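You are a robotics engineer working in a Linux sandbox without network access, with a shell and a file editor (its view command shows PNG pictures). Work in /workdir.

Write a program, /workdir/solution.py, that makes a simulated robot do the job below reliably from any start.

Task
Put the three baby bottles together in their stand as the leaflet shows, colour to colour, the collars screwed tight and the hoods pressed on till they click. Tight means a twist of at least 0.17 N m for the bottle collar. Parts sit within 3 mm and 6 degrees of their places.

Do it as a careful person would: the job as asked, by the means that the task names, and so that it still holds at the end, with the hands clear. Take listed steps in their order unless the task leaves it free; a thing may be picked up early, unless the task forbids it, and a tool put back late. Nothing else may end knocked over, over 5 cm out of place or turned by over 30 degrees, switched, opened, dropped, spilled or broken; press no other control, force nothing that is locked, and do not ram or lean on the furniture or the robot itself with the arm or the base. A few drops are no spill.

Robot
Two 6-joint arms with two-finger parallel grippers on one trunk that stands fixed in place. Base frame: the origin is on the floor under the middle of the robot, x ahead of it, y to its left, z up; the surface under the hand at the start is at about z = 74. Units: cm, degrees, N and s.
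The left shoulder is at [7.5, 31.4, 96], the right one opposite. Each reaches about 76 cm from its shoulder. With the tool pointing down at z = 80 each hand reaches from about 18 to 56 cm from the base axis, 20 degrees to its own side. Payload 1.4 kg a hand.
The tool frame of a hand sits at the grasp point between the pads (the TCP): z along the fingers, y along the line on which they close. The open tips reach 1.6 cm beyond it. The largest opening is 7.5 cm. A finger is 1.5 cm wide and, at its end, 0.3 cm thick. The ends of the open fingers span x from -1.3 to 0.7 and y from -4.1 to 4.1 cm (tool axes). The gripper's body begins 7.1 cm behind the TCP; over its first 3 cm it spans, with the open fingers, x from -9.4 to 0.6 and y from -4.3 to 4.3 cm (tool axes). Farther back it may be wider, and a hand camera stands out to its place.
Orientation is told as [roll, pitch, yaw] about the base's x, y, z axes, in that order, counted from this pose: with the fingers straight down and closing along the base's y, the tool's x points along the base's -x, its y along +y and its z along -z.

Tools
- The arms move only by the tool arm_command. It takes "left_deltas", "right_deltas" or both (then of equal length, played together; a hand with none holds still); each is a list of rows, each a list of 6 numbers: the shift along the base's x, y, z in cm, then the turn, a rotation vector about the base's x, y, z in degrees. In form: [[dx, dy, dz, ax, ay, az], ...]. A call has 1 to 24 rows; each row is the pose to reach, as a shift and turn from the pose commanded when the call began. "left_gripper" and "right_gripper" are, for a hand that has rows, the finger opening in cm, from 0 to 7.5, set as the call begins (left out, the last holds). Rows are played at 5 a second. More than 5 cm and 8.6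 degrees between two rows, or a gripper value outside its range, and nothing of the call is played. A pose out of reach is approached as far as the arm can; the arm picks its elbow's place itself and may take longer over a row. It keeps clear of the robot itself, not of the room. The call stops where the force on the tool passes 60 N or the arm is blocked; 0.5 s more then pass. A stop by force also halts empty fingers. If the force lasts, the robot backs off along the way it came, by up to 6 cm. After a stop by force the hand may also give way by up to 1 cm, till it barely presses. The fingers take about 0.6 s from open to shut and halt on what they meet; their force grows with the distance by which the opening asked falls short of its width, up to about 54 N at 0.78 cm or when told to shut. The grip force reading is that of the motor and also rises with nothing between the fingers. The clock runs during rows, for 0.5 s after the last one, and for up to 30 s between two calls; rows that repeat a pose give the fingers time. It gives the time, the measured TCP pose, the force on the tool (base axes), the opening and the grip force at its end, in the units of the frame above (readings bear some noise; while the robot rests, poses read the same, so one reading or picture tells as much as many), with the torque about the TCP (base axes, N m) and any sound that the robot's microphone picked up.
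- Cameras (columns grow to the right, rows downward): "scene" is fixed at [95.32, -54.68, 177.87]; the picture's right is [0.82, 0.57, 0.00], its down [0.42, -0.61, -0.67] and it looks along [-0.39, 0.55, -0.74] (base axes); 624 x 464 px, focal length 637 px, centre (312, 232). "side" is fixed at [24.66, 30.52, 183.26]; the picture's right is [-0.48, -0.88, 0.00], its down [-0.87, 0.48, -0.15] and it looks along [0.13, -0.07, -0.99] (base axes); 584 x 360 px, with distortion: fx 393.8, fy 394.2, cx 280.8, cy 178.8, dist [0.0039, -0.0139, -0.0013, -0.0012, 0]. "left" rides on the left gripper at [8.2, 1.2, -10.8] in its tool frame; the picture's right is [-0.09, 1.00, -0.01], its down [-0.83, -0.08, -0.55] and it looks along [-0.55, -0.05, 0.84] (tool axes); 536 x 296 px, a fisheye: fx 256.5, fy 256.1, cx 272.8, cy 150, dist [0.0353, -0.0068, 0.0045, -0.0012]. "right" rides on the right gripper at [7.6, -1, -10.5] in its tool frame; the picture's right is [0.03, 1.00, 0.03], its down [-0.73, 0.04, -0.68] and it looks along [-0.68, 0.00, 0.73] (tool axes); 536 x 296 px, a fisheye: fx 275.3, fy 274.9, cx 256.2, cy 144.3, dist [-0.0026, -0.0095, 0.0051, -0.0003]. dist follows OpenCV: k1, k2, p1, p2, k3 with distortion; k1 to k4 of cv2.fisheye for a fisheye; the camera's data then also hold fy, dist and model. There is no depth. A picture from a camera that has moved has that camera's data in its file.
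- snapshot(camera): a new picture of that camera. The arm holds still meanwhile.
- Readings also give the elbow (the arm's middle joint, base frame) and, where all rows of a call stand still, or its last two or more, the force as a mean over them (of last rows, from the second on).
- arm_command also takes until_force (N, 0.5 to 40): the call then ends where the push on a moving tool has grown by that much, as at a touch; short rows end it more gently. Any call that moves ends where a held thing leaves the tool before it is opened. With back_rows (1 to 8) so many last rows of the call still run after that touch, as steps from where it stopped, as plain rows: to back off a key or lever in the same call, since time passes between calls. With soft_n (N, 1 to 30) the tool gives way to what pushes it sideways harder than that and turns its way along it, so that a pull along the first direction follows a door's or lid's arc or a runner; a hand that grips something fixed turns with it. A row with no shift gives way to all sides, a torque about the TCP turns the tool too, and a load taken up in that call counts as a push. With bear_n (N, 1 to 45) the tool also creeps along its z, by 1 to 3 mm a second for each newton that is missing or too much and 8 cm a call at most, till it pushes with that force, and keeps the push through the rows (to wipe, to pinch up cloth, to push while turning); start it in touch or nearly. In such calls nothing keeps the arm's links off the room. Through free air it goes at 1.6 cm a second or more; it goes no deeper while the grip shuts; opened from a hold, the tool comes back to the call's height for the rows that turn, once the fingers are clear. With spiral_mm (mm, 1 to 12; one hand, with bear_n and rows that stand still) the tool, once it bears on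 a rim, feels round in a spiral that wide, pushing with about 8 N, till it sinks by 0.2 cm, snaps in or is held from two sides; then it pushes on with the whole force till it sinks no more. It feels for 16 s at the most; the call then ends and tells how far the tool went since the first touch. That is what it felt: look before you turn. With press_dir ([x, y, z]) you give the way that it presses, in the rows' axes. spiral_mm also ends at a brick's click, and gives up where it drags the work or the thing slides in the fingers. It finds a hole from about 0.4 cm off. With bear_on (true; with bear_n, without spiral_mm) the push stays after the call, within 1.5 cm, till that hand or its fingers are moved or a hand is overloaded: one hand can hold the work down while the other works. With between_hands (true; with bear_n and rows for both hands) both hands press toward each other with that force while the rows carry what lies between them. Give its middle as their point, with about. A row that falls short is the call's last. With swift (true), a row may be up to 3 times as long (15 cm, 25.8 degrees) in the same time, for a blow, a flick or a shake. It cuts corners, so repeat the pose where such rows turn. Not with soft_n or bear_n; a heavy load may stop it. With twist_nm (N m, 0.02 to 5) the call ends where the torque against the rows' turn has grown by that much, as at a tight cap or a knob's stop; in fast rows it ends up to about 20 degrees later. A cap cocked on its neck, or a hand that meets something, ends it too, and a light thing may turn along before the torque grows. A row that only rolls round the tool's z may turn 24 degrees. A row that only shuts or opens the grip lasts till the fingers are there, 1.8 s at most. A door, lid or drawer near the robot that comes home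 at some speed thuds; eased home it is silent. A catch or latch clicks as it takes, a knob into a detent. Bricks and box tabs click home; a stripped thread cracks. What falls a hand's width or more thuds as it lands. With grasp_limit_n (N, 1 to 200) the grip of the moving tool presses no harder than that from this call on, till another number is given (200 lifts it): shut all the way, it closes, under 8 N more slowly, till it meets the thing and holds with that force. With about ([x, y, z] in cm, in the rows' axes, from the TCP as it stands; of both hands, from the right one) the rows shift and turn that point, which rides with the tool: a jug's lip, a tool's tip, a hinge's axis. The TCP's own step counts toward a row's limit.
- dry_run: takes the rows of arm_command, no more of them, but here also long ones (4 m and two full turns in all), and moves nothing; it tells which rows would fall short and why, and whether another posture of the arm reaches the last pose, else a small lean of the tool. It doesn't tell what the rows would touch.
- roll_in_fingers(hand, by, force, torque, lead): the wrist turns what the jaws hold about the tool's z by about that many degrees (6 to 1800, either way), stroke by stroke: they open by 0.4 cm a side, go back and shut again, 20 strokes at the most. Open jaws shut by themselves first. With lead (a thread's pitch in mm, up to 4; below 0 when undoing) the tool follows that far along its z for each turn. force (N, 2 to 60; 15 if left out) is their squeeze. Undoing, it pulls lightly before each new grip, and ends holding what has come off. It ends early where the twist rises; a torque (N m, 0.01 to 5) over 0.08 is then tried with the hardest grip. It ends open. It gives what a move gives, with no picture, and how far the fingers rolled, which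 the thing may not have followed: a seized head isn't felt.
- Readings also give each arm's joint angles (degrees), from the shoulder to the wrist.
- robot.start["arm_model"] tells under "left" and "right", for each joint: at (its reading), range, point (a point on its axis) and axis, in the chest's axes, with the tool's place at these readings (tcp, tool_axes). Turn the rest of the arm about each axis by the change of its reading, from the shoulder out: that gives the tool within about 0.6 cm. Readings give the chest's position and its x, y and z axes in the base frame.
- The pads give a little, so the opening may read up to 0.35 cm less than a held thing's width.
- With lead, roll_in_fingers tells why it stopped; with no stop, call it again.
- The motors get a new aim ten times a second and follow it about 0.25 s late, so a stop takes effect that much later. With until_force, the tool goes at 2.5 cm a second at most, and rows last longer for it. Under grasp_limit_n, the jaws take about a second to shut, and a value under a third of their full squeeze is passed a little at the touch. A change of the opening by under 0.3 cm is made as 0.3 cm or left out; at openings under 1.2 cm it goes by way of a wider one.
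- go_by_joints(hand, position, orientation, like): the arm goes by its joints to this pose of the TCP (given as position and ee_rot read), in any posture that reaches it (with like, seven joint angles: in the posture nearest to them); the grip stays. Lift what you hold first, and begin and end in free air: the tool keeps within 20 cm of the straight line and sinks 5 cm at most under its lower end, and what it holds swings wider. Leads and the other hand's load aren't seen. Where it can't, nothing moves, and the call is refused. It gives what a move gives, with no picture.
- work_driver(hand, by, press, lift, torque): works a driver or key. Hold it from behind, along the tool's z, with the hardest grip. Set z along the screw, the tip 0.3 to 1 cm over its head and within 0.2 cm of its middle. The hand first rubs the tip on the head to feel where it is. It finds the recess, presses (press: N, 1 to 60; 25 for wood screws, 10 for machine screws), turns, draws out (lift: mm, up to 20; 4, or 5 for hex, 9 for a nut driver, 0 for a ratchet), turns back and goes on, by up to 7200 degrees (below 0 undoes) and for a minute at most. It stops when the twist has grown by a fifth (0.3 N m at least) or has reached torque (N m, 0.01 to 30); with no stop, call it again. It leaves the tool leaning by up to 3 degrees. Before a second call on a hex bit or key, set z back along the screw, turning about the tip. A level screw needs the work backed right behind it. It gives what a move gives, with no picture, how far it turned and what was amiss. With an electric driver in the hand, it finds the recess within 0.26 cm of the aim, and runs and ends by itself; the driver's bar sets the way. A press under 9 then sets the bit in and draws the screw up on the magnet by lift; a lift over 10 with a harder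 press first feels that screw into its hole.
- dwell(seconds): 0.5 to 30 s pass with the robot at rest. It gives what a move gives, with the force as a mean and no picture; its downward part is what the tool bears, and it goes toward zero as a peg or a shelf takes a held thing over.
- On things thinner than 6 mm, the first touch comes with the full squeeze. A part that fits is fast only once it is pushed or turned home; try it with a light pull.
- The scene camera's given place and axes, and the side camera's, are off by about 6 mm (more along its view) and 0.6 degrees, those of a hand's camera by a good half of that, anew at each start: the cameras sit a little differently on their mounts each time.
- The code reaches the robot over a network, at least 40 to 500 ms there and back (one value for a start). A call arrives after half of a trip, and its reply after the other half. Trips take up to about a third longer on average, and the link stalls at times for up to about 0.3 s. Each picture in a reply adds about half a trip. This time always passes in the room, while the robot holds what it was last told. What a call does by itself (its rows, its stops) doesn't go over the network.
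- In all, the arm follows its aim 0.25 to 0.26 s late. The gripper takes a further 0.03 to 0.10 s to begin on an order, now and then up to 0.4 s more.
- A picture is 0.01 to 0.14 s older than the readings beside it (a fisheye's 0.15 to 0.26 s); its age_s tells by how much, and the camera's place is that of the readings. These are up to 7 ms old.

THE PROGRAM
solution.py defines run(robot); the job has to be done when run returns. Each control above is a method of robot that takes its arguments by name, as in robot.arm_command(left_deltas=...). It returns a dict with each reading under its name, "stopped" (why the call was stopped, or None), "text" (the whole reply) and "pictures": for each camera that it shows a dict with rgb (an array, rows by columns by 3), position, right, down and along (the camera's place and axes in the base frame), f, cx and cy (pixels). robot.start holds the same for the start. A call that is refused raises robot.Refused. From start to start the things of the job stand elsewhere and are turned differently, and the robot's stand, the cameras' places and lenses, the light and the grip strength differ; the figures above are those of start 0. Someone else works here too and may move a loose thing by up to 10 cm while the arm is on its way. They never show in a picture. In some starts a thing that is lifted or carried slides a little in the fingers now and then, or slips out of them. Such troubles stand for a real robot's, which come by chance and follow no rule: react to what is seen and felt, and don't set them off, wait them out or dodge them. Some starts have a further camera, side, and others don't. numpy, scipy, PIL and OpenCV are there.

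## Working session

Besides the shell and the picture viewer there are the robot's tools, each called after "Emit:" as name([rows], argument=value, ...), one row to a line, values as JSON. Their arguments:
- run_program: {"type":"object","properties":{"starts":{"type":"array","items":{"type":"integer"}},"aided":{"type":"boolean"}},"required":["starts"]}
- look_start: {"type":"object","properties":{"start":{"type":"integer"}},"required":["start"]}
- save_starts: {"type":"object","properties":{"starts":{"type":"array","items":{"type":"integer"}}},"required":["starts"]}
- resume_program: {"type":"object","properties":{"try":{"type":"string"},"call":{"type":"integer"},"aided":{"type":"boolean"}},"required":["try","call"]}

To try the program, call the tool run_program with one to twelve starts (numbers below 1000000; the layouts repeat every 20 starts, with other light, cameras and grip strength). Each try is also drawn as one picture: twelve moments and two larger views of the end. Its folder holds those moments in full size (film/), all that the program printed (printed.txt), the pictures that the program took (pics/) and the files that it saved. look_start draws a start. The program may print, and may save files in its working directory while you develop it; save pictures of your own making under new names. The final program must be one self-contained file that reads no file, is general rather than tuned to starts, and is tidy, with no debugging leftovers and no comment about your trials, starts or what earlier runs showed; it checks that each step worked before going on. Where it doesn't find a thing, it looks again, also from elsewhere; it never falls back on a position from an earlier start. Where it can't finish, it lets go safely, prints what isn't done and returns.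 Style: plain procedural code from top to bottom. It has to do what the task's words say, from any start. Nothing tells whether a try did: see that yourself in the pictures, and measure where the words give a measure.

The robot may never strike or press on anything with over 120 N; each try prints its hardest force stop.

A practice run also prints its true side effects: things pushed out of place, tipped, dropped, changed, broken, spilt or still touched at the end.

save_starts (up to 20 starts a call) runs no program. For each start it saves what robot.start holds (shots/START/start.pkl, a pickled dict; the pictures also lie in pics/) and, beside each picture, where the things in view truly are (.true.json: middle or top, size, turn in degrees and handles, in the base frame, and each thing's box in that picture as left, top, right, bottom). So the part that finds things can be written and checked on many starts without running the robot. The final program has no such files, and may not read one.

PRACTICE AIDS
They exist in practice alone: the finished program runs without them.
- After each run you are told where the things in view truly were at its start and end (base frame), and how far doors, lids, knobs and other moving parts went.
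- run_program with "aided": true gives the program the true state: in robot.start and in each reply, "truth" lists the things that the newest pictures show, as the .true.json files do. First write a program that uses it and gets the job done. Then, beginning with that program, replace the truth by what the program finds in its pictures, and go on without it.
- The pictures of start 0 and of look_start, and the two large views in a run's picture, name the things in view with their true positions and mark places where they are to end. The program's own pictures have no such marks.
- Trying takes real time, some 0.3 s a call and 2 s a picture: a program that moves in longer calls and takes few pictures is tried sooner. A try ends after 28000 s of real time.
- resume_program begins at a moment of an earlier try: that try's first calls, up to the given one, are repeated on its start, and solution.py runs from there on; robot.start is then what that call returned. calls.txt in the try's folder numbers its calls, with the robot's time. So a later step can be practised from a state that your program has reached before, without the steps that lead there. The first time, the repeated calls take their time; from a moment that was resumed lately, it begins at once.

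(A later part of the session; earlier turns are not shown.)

View /workdir/tmp/m.jpg

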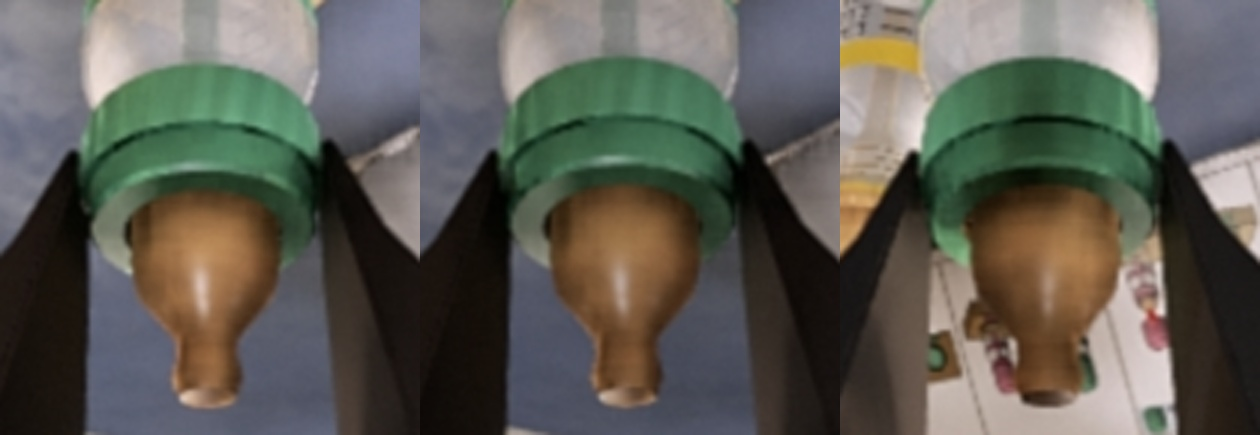

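```bash
cd /workdir && wc -l src/*.py && cat src/a_head.py src/b_kin.py src/c_move.py
```

```text
  135 src/a_head.py
  115 src/b_kin.py
  183 src/c_move.py
  473 src/d_see.py
  203 src/e_find.py
  218 src/f_plan.py
  461 src/g_work.py
  140 src/h_job.py
 1928 total
"""Put three baby bottles together in their stand.

Frames: the robot is commanded in its base frame.  Everything else is worked out
in the table frame, which has the base frame's axes and z = 0 on the table top.
Lengths are in cm; angles are in radians unless a name or a comment says degrees.
"""
import copy
import itertools

import cv2
import numpy as np
from scipy.linalg import block_diag
from scipy.spatial.transform import Rotation

HANDS = ("left", "right")
OTHER = {"left": "right", "right": "left"}
COLOURS = ("green", "yellow", "pink")
UP = np.array([0.0, 0.0, 1.0])

# ---------------------------------------------------------------- the arms

TABLE_HEIGHT = 74.0
SHOULDER = {"left": np.array([6.0, 30.0, 96.0]), "right": np.array([6.0, -30.0, 96.0])}
TOOL_DOWN = np.diag([-1.0, 1.0, -1.0])
WRIST_TO_TCP = np.array([4.4, 0.0, 16.635])
# Joints: swivel, shoulder, elbow, wrist pitch, wrist side, roll.
LOWER = np.radians([-140, -88, 25, -88, -88, -118])
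UPPER = np.radians([140, 118, 175, 88, 88, 118])
DEAD_BAND = np.radians([0.2, 0.65, 0.6, 0.55, 0.5, 0.4])
SLIP = np.radians([0.24, 0.42, 0.4, 0.42, 0.36, 0.3])  # how far a joint jumps when it breaks loose
STIFFNESS = np.array([80.0, 80.0, 80.0, 10.0, 10.0, 10.0])  # N m per radian
PLAY_WIDTH = np.radians(0.17)
SHOULDER_ONLY = np.array([0, 1, 0, 0, 0, 0])

# Sections of a finger: tool z, how far it reaches along tool x, its inner and its outer face.
FINGER = np.array([[1.55, -0.5, 0.01, 0.17], [0.65, -1.4, 0.01, 0.33], [-0.5, -2.4, 0.04, 0.53],
                   [-1.5, -3.25, 0.11, 0.7], [-5.35, -8.2, 0.3, 2.35], [-6.15, -9.4, 0.3, 2.35]])
FINGER_BACK = 0.75
PAD = np.array([-0.1, 0.0, 0.8])  # where a held part's axis crosses the pads, in the tool frame
# Opposite corners of the beam that the arms stand on, and of their two columns.
BODY = np.array([[[-12, -42, 8.5], [17, 42, 15.5]], [[0, 23.5, 15], [13.3, 36.5, 27]], [[0, -36.5, 15], [13.3, -23.5, 27]]])

# High poses, as swivel (degrees), distance from the shoulder, pitch and twist (degrees), and height if not the usual.
PARK = {"left": (35, 26, 5, 0, 26.5), "right": (-25, 26, 5, 0, 26.5)}
SURVEY = {"left": [(40, 19, 20, -20), (62, 22, -3, 0), (50, 34, 10, 20), (30, 28, 0, -20), (24, 37, 5, -20),
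                   (20, 19, -5, -20), (10, 28, 20, -20), (0, 37, 15, -20), (0, 17, 20, 0), (-10, 28, 0, 20),
                   (-20, 37, 5, 20), (-30, 45, 15, -20), (-30, 28, 25, 20), (-20, 19, 22, 20)],
          "right": [(10, 25, 22, 20), (20, 17, 15, 0), (20, 37, 10, 20), (40, 28, 5, -20), (40, 20, 20, -20)]}

# What makes the true hand differ from the read one; the pictures estimate all of it.
BASE, OFFSET, SAG, PLAY, DRIFT, MOUNT = (slice(k, k + 6) for k in range(0, 36, 6))
CALIBRATION = np.r_[0, 0, -0.25, np.radians([0, -0.85, 0]),
                    np.radians([0, 0, 0.5, 0, 0, 0]),
                    np.radians([0, 0.05, -0.05, 0.55, 0.9, 0]),
                    np.radians([0.15, 0.05, 0.03, 0.03, 0.1, 0.05]),
                    np.zeros(12)]
CALIBRATION_SD = np.r_[1.0, 0.3, 0.3, np.radians([0.2, 0.35, 0.05]),
                       np.radians([0.5, 0.45, 0.6, 2.5, 1.9, 2.5]),
                       np.radians([0, 0.03, 0.12, 0.2, 0.3, 0]),
                       np.radians([0.03, 0.03, 0.02, 0.02, 0.03, 0.02]),
                       np.radians([0.04, 0.05, 0.05, 0.07, 0.07, 0.07]),
                       0.32, 0.24, 0.4, np.radians([0.3, 0.3, 0.3])]

# ---------------------------------------------------------------- the parts

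# Half outlines (radius, height) of the round parts, from the bottom up.
PROFILE = {
    "bottle": np.array([[0, 0], [2.26, 0], [2.46, 0.33], [2.54, 3.0], [2.55, 8.2], [2.49, 9.04], [2.28, 9.7],
                        [1.84, 10.4], [1.77, 12.22], [0, 12.22]]),
    "vent": np.array([[0, -8.55], [0.43, -8.55], [0.48, -3.1], [1.42, -0.85], [1.42, -0.03], [1.77, -0.03],
                      [1.77, 0.15], [0.89, 0.15], [0.89, 1.26], [0.73, 1.38], [0, 1.38]]),
    "teat": np.array([[0, -0.02], [1.78, -0.02], [1.77, 0.2], [1.3, 0.21], [1.32, 1.26], [1.19, 1.76],
                      [0.55, 2.61], [0.53, 3.03], [0.54, 3.51], [0.37, 3.74], [0, 3.8]]),
    "collar": np.array([[0, 0], [2.25, 0], [2.28, 1.1], [2.17, 1.48], [1.99, 2.06], [0, 2.06]]),
    "hood": np.array([[0, 0], [2.28, 0], [2.29, 2.42], [2.22, 3.19], [2.14, 3.77], [1.9, 4.22],
                      [1.68, 4.53], [1.21, 4.71], [0, 4.8]]),
}
# Further circles that show on a part: radius, height, and whether they lie on its top.
MARKINGS = {"bottle": [(2.56, 2.97, False), (2.55, 3.32, False), (2.55, 7.42, False), (2.55, 8.5, False),
                       (1.53, 12.22, True)],
            "vent": [(0.37, 1.38, True)], "teat": [], "collar": [(1.41, 2.06, True)], "hood": []}
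# The parts as stacks of cylinders (radius, bottom, top), for keeping clear of them.
SOLID = {"bottle": [(2.55, 0, 9.7), (1.9, 0, 12.2)], "vent": [(1.76, -0.8, 0.15), (0.84, -8.55, 1.35)],
         "teat": [(1.77, 0, 0.2), (1.34, 0, 1.9), (0.7, 0, 3.8)], "collar": [(2.28, 0, 2.1)],
         "hood": [(2.31, 0, 4.8)]}
STAND_SIZE = np.array([13.52, 4.51, 3.33])  # half length, half width, height
RACK_SIZE = np.array([11.0, 2.6, 10.0])
HOLE_PITCH, HOLE_RADIUS = 8.5, 2.59

# For the search: the part of the table to go through, the heights of what doesn't stand on the table itself,
# and the circles (radius, height) that show each kind's colour.
WORK_AREA = np.array([[16, -42], [76, 82]])
REST = {"vent": RACK_SIZE[2] + 0.05, "hole": STAND_SIZE[2]}
PAINT = {"collar": (2.1, 1.7), "hood": (2.0, 4.0), "teat": (1.0, 2.0), "bottle": (2.56, 7.95), "vent": (0.89, 0.6),
         "hole": (0, 0)}
SHADE = {"green": "green", "yellow": "yellow", "pink": "pink", "tan": "yellow"}
LEAST_LIKENESS = {"collar": 0.45, "hood": 0.45, "teat": 0.43, "bottle": 0.28, "vent": 0.36, "hole": 0.45}

VOTE = {True: 1, None: 0, False: -1}  # a picture bears a thing out, doesn't tell, or denies it
BLUR = 0.3  # pixels by which an outline may seem larger or smaller than it is

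# The leaflet's order, and each part's height once it is in its place.
SEAT = {"bottle": 0.78, "vent": 13.0, "teat": 13.17, "collar": 11.62, "hood": 12.95}
# Heights of a part over its place: where it arrives, where it must be centred, where it has entered, where it ends.
WAY_DOWN = {"bottle": (4.4, 2.5, 2.1, 0.1), "vent": (9.6, 0.4, 0.2, 0.2), "teat": (3.0, 0.9, 0.7, 0.7),
            "collar": (6.4, 1.7, 1.2, 0.5), "hood": (5.2, 0.6, 0.3, 0.3)}
# A part that stays higher than this has met a rim; so has a collar that does after its first stroke.
STUCK, STUCK_AFTER_STROKE = {"bottle": 1.8, "vent": 0.9, "collar": 1.6, "hood": 0.5}, 0.9
ASIDE = (0, -0.15, 0.15, 0, -0.3, 0.3)  # how far ahead of its place a part is aimed, attempt by attempt
# Per kind: the fingertips' height on the part, the opening that it reads there,
# the opening to come with, and the squeeze in N.
GRIP = {"bottle": (7.0, 4.95, 7.5, 25), "vent": (0.35, 1.75, 4.0, 6), "teat": (0.6, 2.66, 4.5, 5),
        "collar": (0.3, 4.51, 6.2, 200), "hood": (1.2, 4.52, 6.4, 15)}
SOFT = ("vent", "teat", "hood")  # the jaws squash these
SMALL = ("teat", "collar", "hood")  # these are too squat to topple
MOST_PITCH = {"bottle": 54, "vent": 58, "teat": 30, "collar": 22, "hood": 38}  # degrees, for putting a part in its place
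EMPTY = 0.6  # jaws that shut to less than this hold nothing
ROUND_TEAT = 2.3  # the opening at which a held teat is round enough to go over the vent
THREAD, THREAD_LEAD = 560, 0.29 / 360  # degrees that run a collar down, and cm for each
TIGHT = 0.5  # N m as the wrist reads it, friction included; well over what the collar needs

# The link to the robot with its newest reading, each arm's state, the things on the table,
# the fixed boxes to keep clear of, the parts in each hole, the covariance of all estimates, and the steps done.
LINK = {}
ARM = {}
THINGS = []
BOXES = {}
STACKS = {}
BELIEF = {}
DONE = set()


class Trouble(Exception):
    """A step could not be done."""

# ================================================================ geometry

def turn(vector):
    """Rotation matrix of a rotation vector."""
    return cv2.Rodrigues(np.asarray(vector, float))[0]


def turn_vector(matrix):
    return Rotation.from_matrix(matrix).as_rotvec()


def about(axis, angle):
    """Rotation matrix about the x, y or z axis (0, 1, 2)."""
    return turn(np.eye(3)[axis] * angle)


def unit(vector):
    return vector / (np.linalg.norm(vector, axis=-1, keepdims=True) + 1e-12)


def tool_axes(yaw, pitch):
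    """Tool axes with level jaws, the fingers leaning forward by pitch from straight down."""
    return about(2, yaw) @ about(1, -pitch) @ TOOL_DOWN


def bearing(hand, point):
    return np.arctan2(point[1] - SHOULDER[hand][1], point[0] - SHOULDER[hand][0])


# ================================================================ kinematics

def chain(hand, q):
    """Joint places and axes, the TCP and the tool axes in the base frame."""
    swivel = about(2, q[0])
    upper = swivel @ about(1, q[1])
    fore = upper @ about(1, q[2] - np.pi / 2)
    wrist = fore @ about(1, q[3] - np.pi / 2)
    palm = wrist @ about(0, q[4])
    tool = palm @ about(2, q[5]) @ TOOL_DOWN
    links = [SHOULDER[hand], swivel @ [2, 0, 0], upper @ [0, 0, 26.4], fore @ [24.5, 0, 6],
             wrist @ [0, 0, -7.395], np.zeros(3)]
    places = np.cumsum(links, axis=0)
    axes = np.array([UP, swivel[:, 1], swivel[:, 1], swivel[:, 1], wrist[:, 0], palm[:, 2]])
    return places, axes, places[5] + tool @ WRIST_TO_TCP, tool


def forward(hand, q):
    return chain(hand, q)[2:]


def inverse(hand, point, axes):
    """Joint angles for a pose in the base frame, or None beyond the arm's length."""
    wrist = point - axes @ WRIST_TO_TCP - SHOULDER[hand]
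    swivel = np.arctan2(wrist[1], wrist[0])
    m = about(2, -swivel) @ axes @ TOOL_DOWN
    pitch = np.arctan2(m[0, 2], m[2, 2])
    x = np.hypot(wrist[0], wrist[1]) - 2 + 7.395 * np.sin(pitch)
    z = wrist[2] + 7.395 * np.cos(pitch)
    fore = np.hypot(24.5, 6)
    cosine = (x * x + z * z - 26.4 ** 2 - fore ** 2) / (2 * 26.4 * fore)
    if abs(cosine) > 1:
        return None
    bend = np.arccos(cosine)
    shoulder = np.arctan2(x, z) - np.arctan2(fore * np.sin(bend), 26.4 + fore * cosine)
    elbow = bend + np.arctan2(6, 24.5)
    return np.array([swivel, shoulder, elbow, pitch - shoulder - elbow + np.pi,
                     np.arcsin(np.clip(-m[1, 2], -1, 1)), np.arctan2(m[1, 0], m[1, 1])])


def jacobian(hand, q):
    """Motion of the TCP (metres, radians) per radian of each joint."""
    places, axes, tcp, _ = chain(hand, q)
    return np.vstack([np.cross(axes, tcp - places).T / 100, axes.T])


def weight_torques(hand, q):
    """Roughly what the arm's own weight puts on each joint, in N m."""
    places, axes, _, tool = chain(hand, q)
    centres = np.array([places[0], places[1:3].mean(0), places[2:4].mean(0),
                        0.3 * places[3] + 0.7 * places[4], places[4] + tool @ [0, 0, 2],
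                        places[4] + tool @ [1, 0, 8]])
    weights = -0.098 * np.array([0, 1.2, 0.9, 0.45, 0.4, 0.6])[:, None] * UP
    return np.array([axes[j] @ np.cross(centres[j:] - places[j], weights[j:]).sum(0)
                     for j in range(6)])


def joint_errors(cal, torques, play):
    return cal[OFFSET] + cal[SAG] * torques + cal[PLAY] * play + cal[DRIFT]


def true_hand(hand, cal, q, torques, play):
    """The TCP and tool axes in the table frame, for joints that read q."""
    point, axes = forward(hand, q + joint_errors(cal, torques, play))
    lean = turn(cal[BASE][3:])
    return (SHOULDER[hand] + cal[BASE][:3] - TABLE_HEIGHT * UP + lean @ (point - SHOULDER[hand]),
            lean @ axes)


def hand_pose(hand):
    arm = ARM[hand]
    return true_hand(hand, arm["cal"], arm["q"], weight_torques(hand, arm["q"]), arm["play"])


def joints_for(hand, point, axes, margin=0.03):
    """What the joints must read for a pose in the table frame; None if it is out of reach."""
    cal = ARM[hand]["cal"]
    back = turn(-cal[BASE][3:])
    origin = SHOULDER[hand] + cal[BASE][:3] - TABLE_HEIGHT * UP
    q = inverse(hand, SHOULDER[hand] + back @ (point - origin), back @ axes)
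    if q is None:
        return None
    q = q - joint_errors(cal, weight_torques(hand, q), 0.0)
    return q if np.all(q > LOWER + margin) and np.all(q < UPPER - margin) else None


# ================================================================ moving

def take_reading(reply):
    """Note the newest reading, and follow each joint's play and drift."""
    LINK["now"] = reply
    LINK["clicks"] += any(sound in str(reply.get("heard")) for sound in ("snap", "click"))
    for hand, arm in ARM.items():
        axes = Rotation.from_euler("xyz", reply[hand + "_ee_rot"], degrees=True).as_matrix()
        q = inverse(hand, np.array(reply[hand + "_position"], float), axes @ TOOL_DOWN)
        if q is None:
            continue
        step = q - arm["q"]
        step[np.abs(step) < np.radians(0.02)] = 0
        arm["q"] = q
        arm["play"] = np.clip(arm["play"] - step / PLAY_WIDTH, -1, 1)
        keep = np.exp(-np.sqrt(np.abs(step) / np.radians(8)))
        rows = arm["index"][DRIFT]
        cov = BELIEF["cov"]
        arm["cal"][DRIFT] *= keep
        cov[rows] *= keep[:, None]
        cov[:, rows] *= keep
        cov[rows, rows] += (1 - keep ** 2) * CALIBRATION_SD[DRIFT] ** 2


def jaw_width(hand):
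    return LINK["now"][hand + "_gripper_width"]


def wrench(hand):
    return np.r_[LINK["now"][hand + "_force"], LINK["now"][hand + "_moment"]]


def anchor(hand):
    """After a call that ended early: make the motors aim at the very pose that they read."""
    now, robot = LINK["now"], LINK["robot"]
    ARM[hand]["aim"] = ARM[hand]["q"]
    try:
        take_reading(robot.go_by_joints(hand=hand, position=now[hand + "_position"],
                                        orientation=now[hand + "_ee_rot"], like=now[hand + "_joint angles"]))
    except robot.Refused:
        pass


def play_aims(hand, aims, opening=None, **options):
    """Send the motors' aim through these joint angles, one row each."""
    arm = ARM[hand]
    for first in range(0, len(aims), 24):
        part = aims[first:first + 24]
        point, axes = forward(hand, arm["aim"])
        rows = []
        for aim in part:
            row_point, row_axes = forward(hand, aim)
            rows.append(np.r_[row_point - point, np.degrees(turn_vector(row_axes @ axes.T))].tolist())
        order = {hand + "_deltas": rows, **options}
        if opening is not None:
            order[hand + "_gripper"] = float(opening)
        reply = LINK["robot"].arm_command(**order)
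        take_reading(reply)
        arm["aim"] = np.array(part[-1])
        if reply["stopped"] or any("out of reach" in key for key in reply):
            for each in HANDS:
                anchor(each)
            raise Trouble(reply["stopped"] or "the %s arm fell short of a pose" % hand)


def in_rows(hand, waypoints, speed, start=None):
    """Rows from the present aim, or from start, through these joint angles, at most speed cm apart."""
    rows, last = [], ARM[hand]["aim"] if start is None else start
    for goal in waypoints:
        count = 1
        while True:
            steps = np.linspace(last, goal, count + 1)
            poses = [forward(hand, q) for q in steps]
            worst = max(max(np.linalg.norm(b[0] - a[0]) / speed,
                            np.linalg.norm(turn_vector(b[1] @ a[1].T)) / np.radians(7.5))
                        for a, b in zip(poses, poses[1:]))
            if worst <= 1:
                break
            count = max(count + 1, int(count * worst))
        rows += list(steps[1:])
        last = goal
    return rows


def line_joints(hand, start, goal, spacing):
    """Joint angles along the straight line between two poses; None if it leaves the reach."""
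    twist = turn_vector(goal[1] @ start[1].T)
    length = max(np.linalg.norm(goal[0] - start[0]) / spacing, np.linalg.norm(twist) / np.radians(6.5))
    count = max(1, int(np.ceil(length)))
    path = [joints_for(hand, start[0] + k * (goal[0] - start[0]), turn(k * twist) @ start[1],
                       0.03 if k == 1 else 0.01) for k in np.linspace(0, 1, count + 1)[1:]]
    return None if any(q is None for q in path) else path


def with_lead(hand, path, share=0.75):
    """Aims that lead each moving joint by its friction and its play, so that it keeps to the path."""
    arm = ARM[hand]
    slack = arm["cal"][PLAY]
    last, side, aims = arm["q"] + slack * arm["play"], np.zeros(6), []
    for q in path:
        moves = np.abs(q - last) > np.radians(0.05)
        side = np.where(moves, np.sign(q - last), side)
        last = np.where(moves, q, last)
        aims.append(np.where(side == 0, arm["q"], q + side * (slack + share * DEAD_BAND)))
    return aims


def follow(hand, path, opening=None):
    play_aims(hand, in_rows(hand, with_lead(hand, path), 4.8), opening)


def eased_aim(hand):
    """The present aim, taken back so far that no joint is about to slip."""
    arm = ARM[hand]
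    return arm["q"] + np.clip(arm["aim"] - arm["q"], -0.4 * DEAD_BAND, 0.4 * DEAD_BAND)


def settle(hand, point, axes, within, lever=PAD, movable=1):
    """Bring the point that rides at lever from the TCP to its place, by the fewest slips of the joints."""
    arm, goal = ARM[hand], joints_for(hand, point, axes, 0.0)
    if goal is None:
        return
    motion = jacobian(hand, goal).T
    effect = np.c_[(100 * motion[:, :3] + np.cross(motion[:, 3:], axes @ lever)) * [1, 1, 0.5], 2.5 * motion[:, 3:]]
    for nudge in range(14):
        slack = arm["cal"][PLAY]
        miss = (goal - arm["q"] - slack * arm["play"]) * movable
        nearest = np.round((miss + slack * (np.sign(miss) + arm["play"])) / SLIP)
        slips = np.array(list(itertools.product(*({0, n - 1, n, n + 1} for n in nearest)))) * movable
        moves = slips * SLIP + slack * (np.clip(arm["play"] - slips * SLIP / PLAY_WIDTH, -1, 1) - arm["play"])
        best = slips[np.argmin(np.linalg.norm((moves - miss) @ effect, axis=1) + 0.012 * (slips != 0).sum(1))]
        if np.linalg.norm(miss @ effect) <= within * (1 + nudge / 12) or not best.any():
            return
        side = np.sign(best)
        lead = np.clip((arm["aim"] - arm["q"]) * side + 0.45 * SLIP, 0.85 * DEAD_BAND, 2.5 * DEAD_BAND)
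        aim = np.where(best == 0, eased_aim(hand), arm["q"] + side * (lead - SLIP) + best * SLIP)
        play_aims(hand, in_rows(hand, [np.clip(aim, LOWER, UPPER)], 0.8))


def swung_up(hand, point, axes, height):
    """The pose from which the shoulder alone lowers the hand by this height to the given one."""
    q = joints_for(hand, point, axes)
    if q is None:
        raise Trouble("the %s hand cannot reach a pose" % hand)
    q = q + SHOULDER_ONLY * height / (100 * jacobian(hand, q)[2, 1])
    return true_hand(hand, ARM[hand]["cal"], q, weight_torques(hand, q), 0.0)


def go(hand, point, axes, speed=3.5, within=None, opening=None, lever=PAD):
    """Move the hand in a straight line; with within, end that close to the pose."""
    path = line_joints(hand, hand_pose(hand), (point, axes), speed)
    if path is None:
        raise Trouble("the %s hand cannot reach a pose" % hand)
    follow(hand, path, opening)
    if within is not None:
        settle(hand, point, axes, within, lever)


def rise(hand, height):
    point, axes = hand_pose(hand)
    go(hand, point + height * UP, axes, speed=1.5)


def set_jaws(hand, opening, force=200):
    """Open or shut the jaws. A soft part's first touch may end the call, which is then made again."""
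    rows = 5 if opening else 8 if force >= 8 else 14
    for _ in range(3):
        try:
            return play_aims(hand, in_rows(hand, [eased_aim(hand)] * rows, 2.0), opening, grasp_limit_n=force)
        except Trouble:
            pass
    raise Trouble("the %s jaws do not come to rest" % hand)


def bearing_down(hand, q, force):
    """The aim that makes the hand at q push down with this force."""
    return q - jacobian(hand, q)[2] * force / STIFFNESS


def press(hand, force):
    """Push down where the hand is; a force of zero lets the arm relax."""
    play_aims(hand, in_rows(hand, [bearing_down(hand, ARM[hand]["q"], force)], 0.8))
```

```bash
cd /workdir && cat src/f_plan.py
```

```text
# ================================================================ keeping clear

def world_pose(thing):
    """A thing's origin and axes in the table frame, whether or not it is held."""
    if thing["holder"] is None:
        return thing["at"], thing["axes"]
    point, axes = hand_pose(thing["holder"])
    return point + axes @ thing["at"], axes @ thing["axes"]


def held_by(hand):
    return [thing for thing in THINGS if thing["holder"] == hand]


def among(thing, things):
    return any(thing is other for other in things)


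def hand_points(hand, opening):
    """Points all over the fingers, the gripper's body and the camera, in the tool frame."""
    depths = np.array([1.55, 0.8, 0, -0.8, -1.6, -2.6, -3.7, -4.9, -6.15])
    sections = zip(depths, *(np.interp(-depths, -FINGER[:, 0], FINGER[:, k]) for k in (1, 2, 3)))
    fingers = [[x, side * (opening / 2 + y), z] for z, far, *faces in sections
               for x in np.linspace(far, FINGER_BACK, int(3 - 0.6 * far)) for y in faces for side in (-1, 1)]
    body = itertools.product(np.linspace(-9.4, FINGER_BACK, 7), np.linspace(-4.5, 4.5, 7), [-7])
    wrist = itertools.product(np.linspace(-9.4, FINGER_BACK, 5), (-5.5, -2, 2, 5.5), (-9.5, -12))
    camera = ARM[hand]["mount"][0] + list(itertools.product((-4, -1.5, 1.7), (-1.7, 1.7), (-2, 1.2)))
    return np.vstack([fingers, list(body), list(wrist), camera])


def load_points(hand):
    """Points all over what the hand holds, in the tool frame."""
    rings = [thing["at"] + circle(radius, height, 9)[0] @ thing["axes"].T
             for thing in held_by(hand) for radius, bottom, top in SOLID[thing["kind"]]
             for height in np.arange(bottom, top, 2.0)]
    return np.vstack(rings + [np.zeros((0, 3))])


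def hand_boxes(hand):
    """The room that a hand takes up, as boxes."""
    pose, camera = hand_pose(hand), ARM[hand]["mount"][0]
    return [(*pose, camera - 2, camera + 2), (*pose, np.array([-9.4, -6, -22]), np.array([FINGER_BACK, 6, -4])),
            (*pose, np.array([-5, -4.8, -4]), np.array([FINGER_BACK, 4.8, FINGER[0, 0]]))]


def distances(hand, cloud, ignore=(), boxes=()):
    """How far points in the table frame are from the boxes and from the parts that the hand doesn't hold."""
    least = np.full(cloud.shape[:-1], np.inf)
    for origin, axes, low, high in [*BOXES.values(), *((np.zeros(3), np.eye(3), *box) for box in BODY), *boxes]:
        local = (cloud - origin) @ axes
        least = np.minimum(least, np.maximum(low - local, local - high).max(-1))
    for thing in THINGS:
        if thing["shown"] and thing["kind"] in SOLID and thing["holder"] != hand and not among(thing, ignore):
            origin, axes = world_pose(thing)
            x, y, z = np.moveaxis((cloud - origin) @ axes, -1, 0)
            for radius, bottom, top in SOLID[thing["kind"]]:
                least = np.minimum(least, np.max([np.hypot(x, y) - radius, bottom - z, z - top], axis=0))
    return least


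def room(hand, poses, points, ignore=(), boxes=()):
    """For each pose, the least gap around points that ride on the hand.

    The fingertips may come closer to what lies below them than the rest may.
    """
    cloud = np.array([point + points @ axes.T for point, axes in poses])
    cloud[..., 2] += np.clip(points[:, 2] - 0.4, 0, 1.1) * (points[:, 2] <= FINGER[0, 0])
    return np.minimum(distances(hand, cloud, ignore, boxes), cloud[..., 2]).min(1)


def raised(hand, pose, height, least_pull):
    """The pose lifted to a height and drawn toward the shoulder, farther if the reach demands it."""
    point, axes = np.r_[pose[0][:2], max(pose[0][2], height)], pose[1]
    inward = unit((SHOULDER[hand] - point) * [1, 1, 0])
    for pull in range(least_pull, 22, 2):
        if joints_for(hand, point + pull * inward, axes) is not None:
            return point + pull * inward, axes
    return pose


def travel(hand, point, axes, opening=None):
    """Go to a pose in free air by the lowest way that keeps clear of everything."""
    arm, start, goal = ARM[hand], hand_pose(hand), (point, axes)
    points = np.vstack([hand_points(hand, max(opening or 0, jaw_width(hand))), load_points(hand)])
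    ways = []
    for pull, height in itertools.product((0, 10), (0, 9, 13, 17, 20, 23, 26, 29, 32)):
        first, last = raised(hand, start, height, pull), raised(hand, goal, height, pull)
        up, down = line_joints(hand, start, first, 3.0), line_joints(hand, last, goal, 3.0)
        over = joints_for(hand, *last)
        if down is None or over is None:
            continue
        up = up or [arm["q"]]
        path = up + in_rows(hand, [over], 4.0, up[-1]) + down
        poses = [true_hand(hand, arm["cal"], q, weight_torques(hand, q), 0.0)
                 for q in [arm["q"]] + in_rows(hand, path, 1.5, arm["q"])]
        gaps = room(hand, poses, points, boxes=hand_boxes(OTHER[hand]))
        track = np.array([pose[0][:2] for pose in poses])
        wanted = np.min([gaps[end] - 0.2 + 0.4 * np.linalg.norm(track - track[end], axis=1)
                         for end in (0, -1)], axis=0)
        ways.append(((gaps - np.minimum(wanted, 1.8)).min(), path))
        if ways[-1][0] >= 0:
            break
    spare, path = max(ways, key=lambda way: way[0], default=(-np.inf, None))
    if spare < -1.0:
        raise Trouble("the %s hand has no clear way" % hand)
    follow(hand, path, opening)


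def high_pose(hand, swivel, reach, pitch, twist, height=23):
    point = SHOULDER[hand] * [1, 1, 0] + about(2, np.radians(swivel)) @ [reach, 0, height]
    return point, tool_axes(*np.radians([swivel + twist, pitch]))


def park(hand):
    """Take a hand out of the other one's way."""
    point, axes = high_pose(hand, *PARK[hand])
    if np.linalg.norm(hand_pose(hand)[0] - point) > 4:
        travel(hand, point, axes)


# ================================================================ choosing poses

def swing(start, end):
    """The smallest rotation that takes one direction to another."""
    normal = np.cross(start, end)
    return turn(unit(normal) * np.arctan2(np.linalg.norm(normal), start @ end))


def hand_yaw(hand):
    axes = hand_pose(hand)[1]
    return np.arctan2(-axes[0, 1], axes[1, 1])


def grasp_pose(thing, yaw, pitch):
    """The hand's pose that has the fingertips at their height on a part."""
    axes, along = tool_axes(yaw, pitch), thing["axes"][:, 2]
    corners = np.array([[x, 0, FINGER[0, 0]] for x in (FINGER[0, 1], FINGER_BACK)])
    drop = -((corners - PAD) @ axes.T @ along).min()
    return thing["at"] + (GRIP[thing["kind"]][0] + drop) * along - axes @ PAD, axes


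def grip_of(thing, pose):
    """How a thing that stands free would sit in a hand at this pose."""
    return {"kind": thing["kind"], "at": (thing["at"] - pose[0]) @ pose[1], "axes": pose[1].T @ thing["axes"]}


def grip_pitch(grip):
    """The hand's pitch that has the held part upright."""
    return np.arctan2(-grip["axes"][0, 2], -grip["axes"][2, 2])


def carry_pose(grip, at, yaw):
    """The hand's pose that has the held part upright at this place."""
    axes = tool_axes(yaw, grip_pitch(grip))
    axes = swing(axes @ grip["axes"][:, 2], UP) @ axes
    return at - axes @ grip["at"], axes


def pose_cost(hand, pose, lift, points, ignore):
    """How awkward it is to work at a pose and rise from it; infinite if it can't be done."""
    ends = [pose, (pose[0] + lift * UP, pose[1])]
    joints = [joints_for(hand, *end, 0.1) for end in ends]
    if any(q is None for q in joints):
        return np.inf
    gap = room(hand, ends, points, ignore).min()
    if gap < 0.3:
        return np.inf
    stretch = max(0, np.radians(55) - min(q[2] for q in joints))
    return abs(joints[0][4]) + abs(joints[0][5]) + 30 * stretch ** 2 + 4 * max(0, 1.3 - gap)


def yaw_costs(hand, grip, at, lift, ignore=()):
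    """The hand's yaws around a place, and the cost of having the held part there at each."""
    yaws = bearing(hand, at) + np.radians(np.arange(-105, 106, 15))
    points = hand_points(hand, GRIP[grip["kind"]][2])
    return yaws, np.array([pose_cost(hand, carry_pose(grip, at, yaw), lift, points, ignore) for yaw in yaws])


def widest_sweep(yaws, costs):
    """The ends of the longest unbroken run of easy yaws."""
    runs = [[yaw for yaw, _ in run] for easy, run in
            itertools.groupby(zip(yaws, costs), lambda pair: pair[1] < min(costs.min() + 1.3, 99)) if easy]
    best = max(runs, key=len, default=[0])
    return best[0], best[-1]


def tried(yaws, earlier):
    """A cost on the yaws that lie near those of earlier attempts."""
    return sum(np.exp(-((yaws - yaw) / 0.35) ** 2) for yaw in earlier)


def grasps(hand, thing, most_pitch):
    """The ways to take a thing: for each pitch the cost, the best yaw and that pitch."""
    points = hand_points(hand, GRIP[thing["kind"]][2])
    yaws = bearing(hand, thing["at"]) + np.radians(np.arange(-105, 106, 15))
    stacked = [other for other in THINGS if np.linalg.norm((other["at"] - thing["at"])[:2]) < 1.5]
    found = []
    for pitch in np.radians(np.arange(-10, most_pitch + 1, 4)):
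        costs = np.array([pose_cost(hand, grasp_pose(thing, yaw, pitch), lift_height(thing), points, stacked)
                          for yaw in yaws]) + tried(yaws, thing["grasp_yaws"])
        if costs.min() < np.inf:
            found.append((costs.min() + 5 * abs(pitch - np.radians(10)) + 3 * (pitch < 0.1), yaws[costs.argmin()], pitch))
    return found


def easy_to_take(hands, thing, most_pitch):
    """Whether one of the hands can still take a thing once the bottles are in the stand."""
    BOXES["bottles"] = (*BOXES["stand"][:2], np.array([-11, -2.6, 0]), np.array([11, 2.6, 18]))
    easy = any(grasps(hand, thing, most_pitch) for hand in hands)
    del BOXES["bottles"]
    return easy


def lift_height(thing):
    """How far the hand goes straight down to take a thing, and straight up with it."""
    return {"bottle": 6.5, "vent": 9.8, "teat": 4.5, "collar": 3.5, "hood": 5.0}[thing["kind"]]
```

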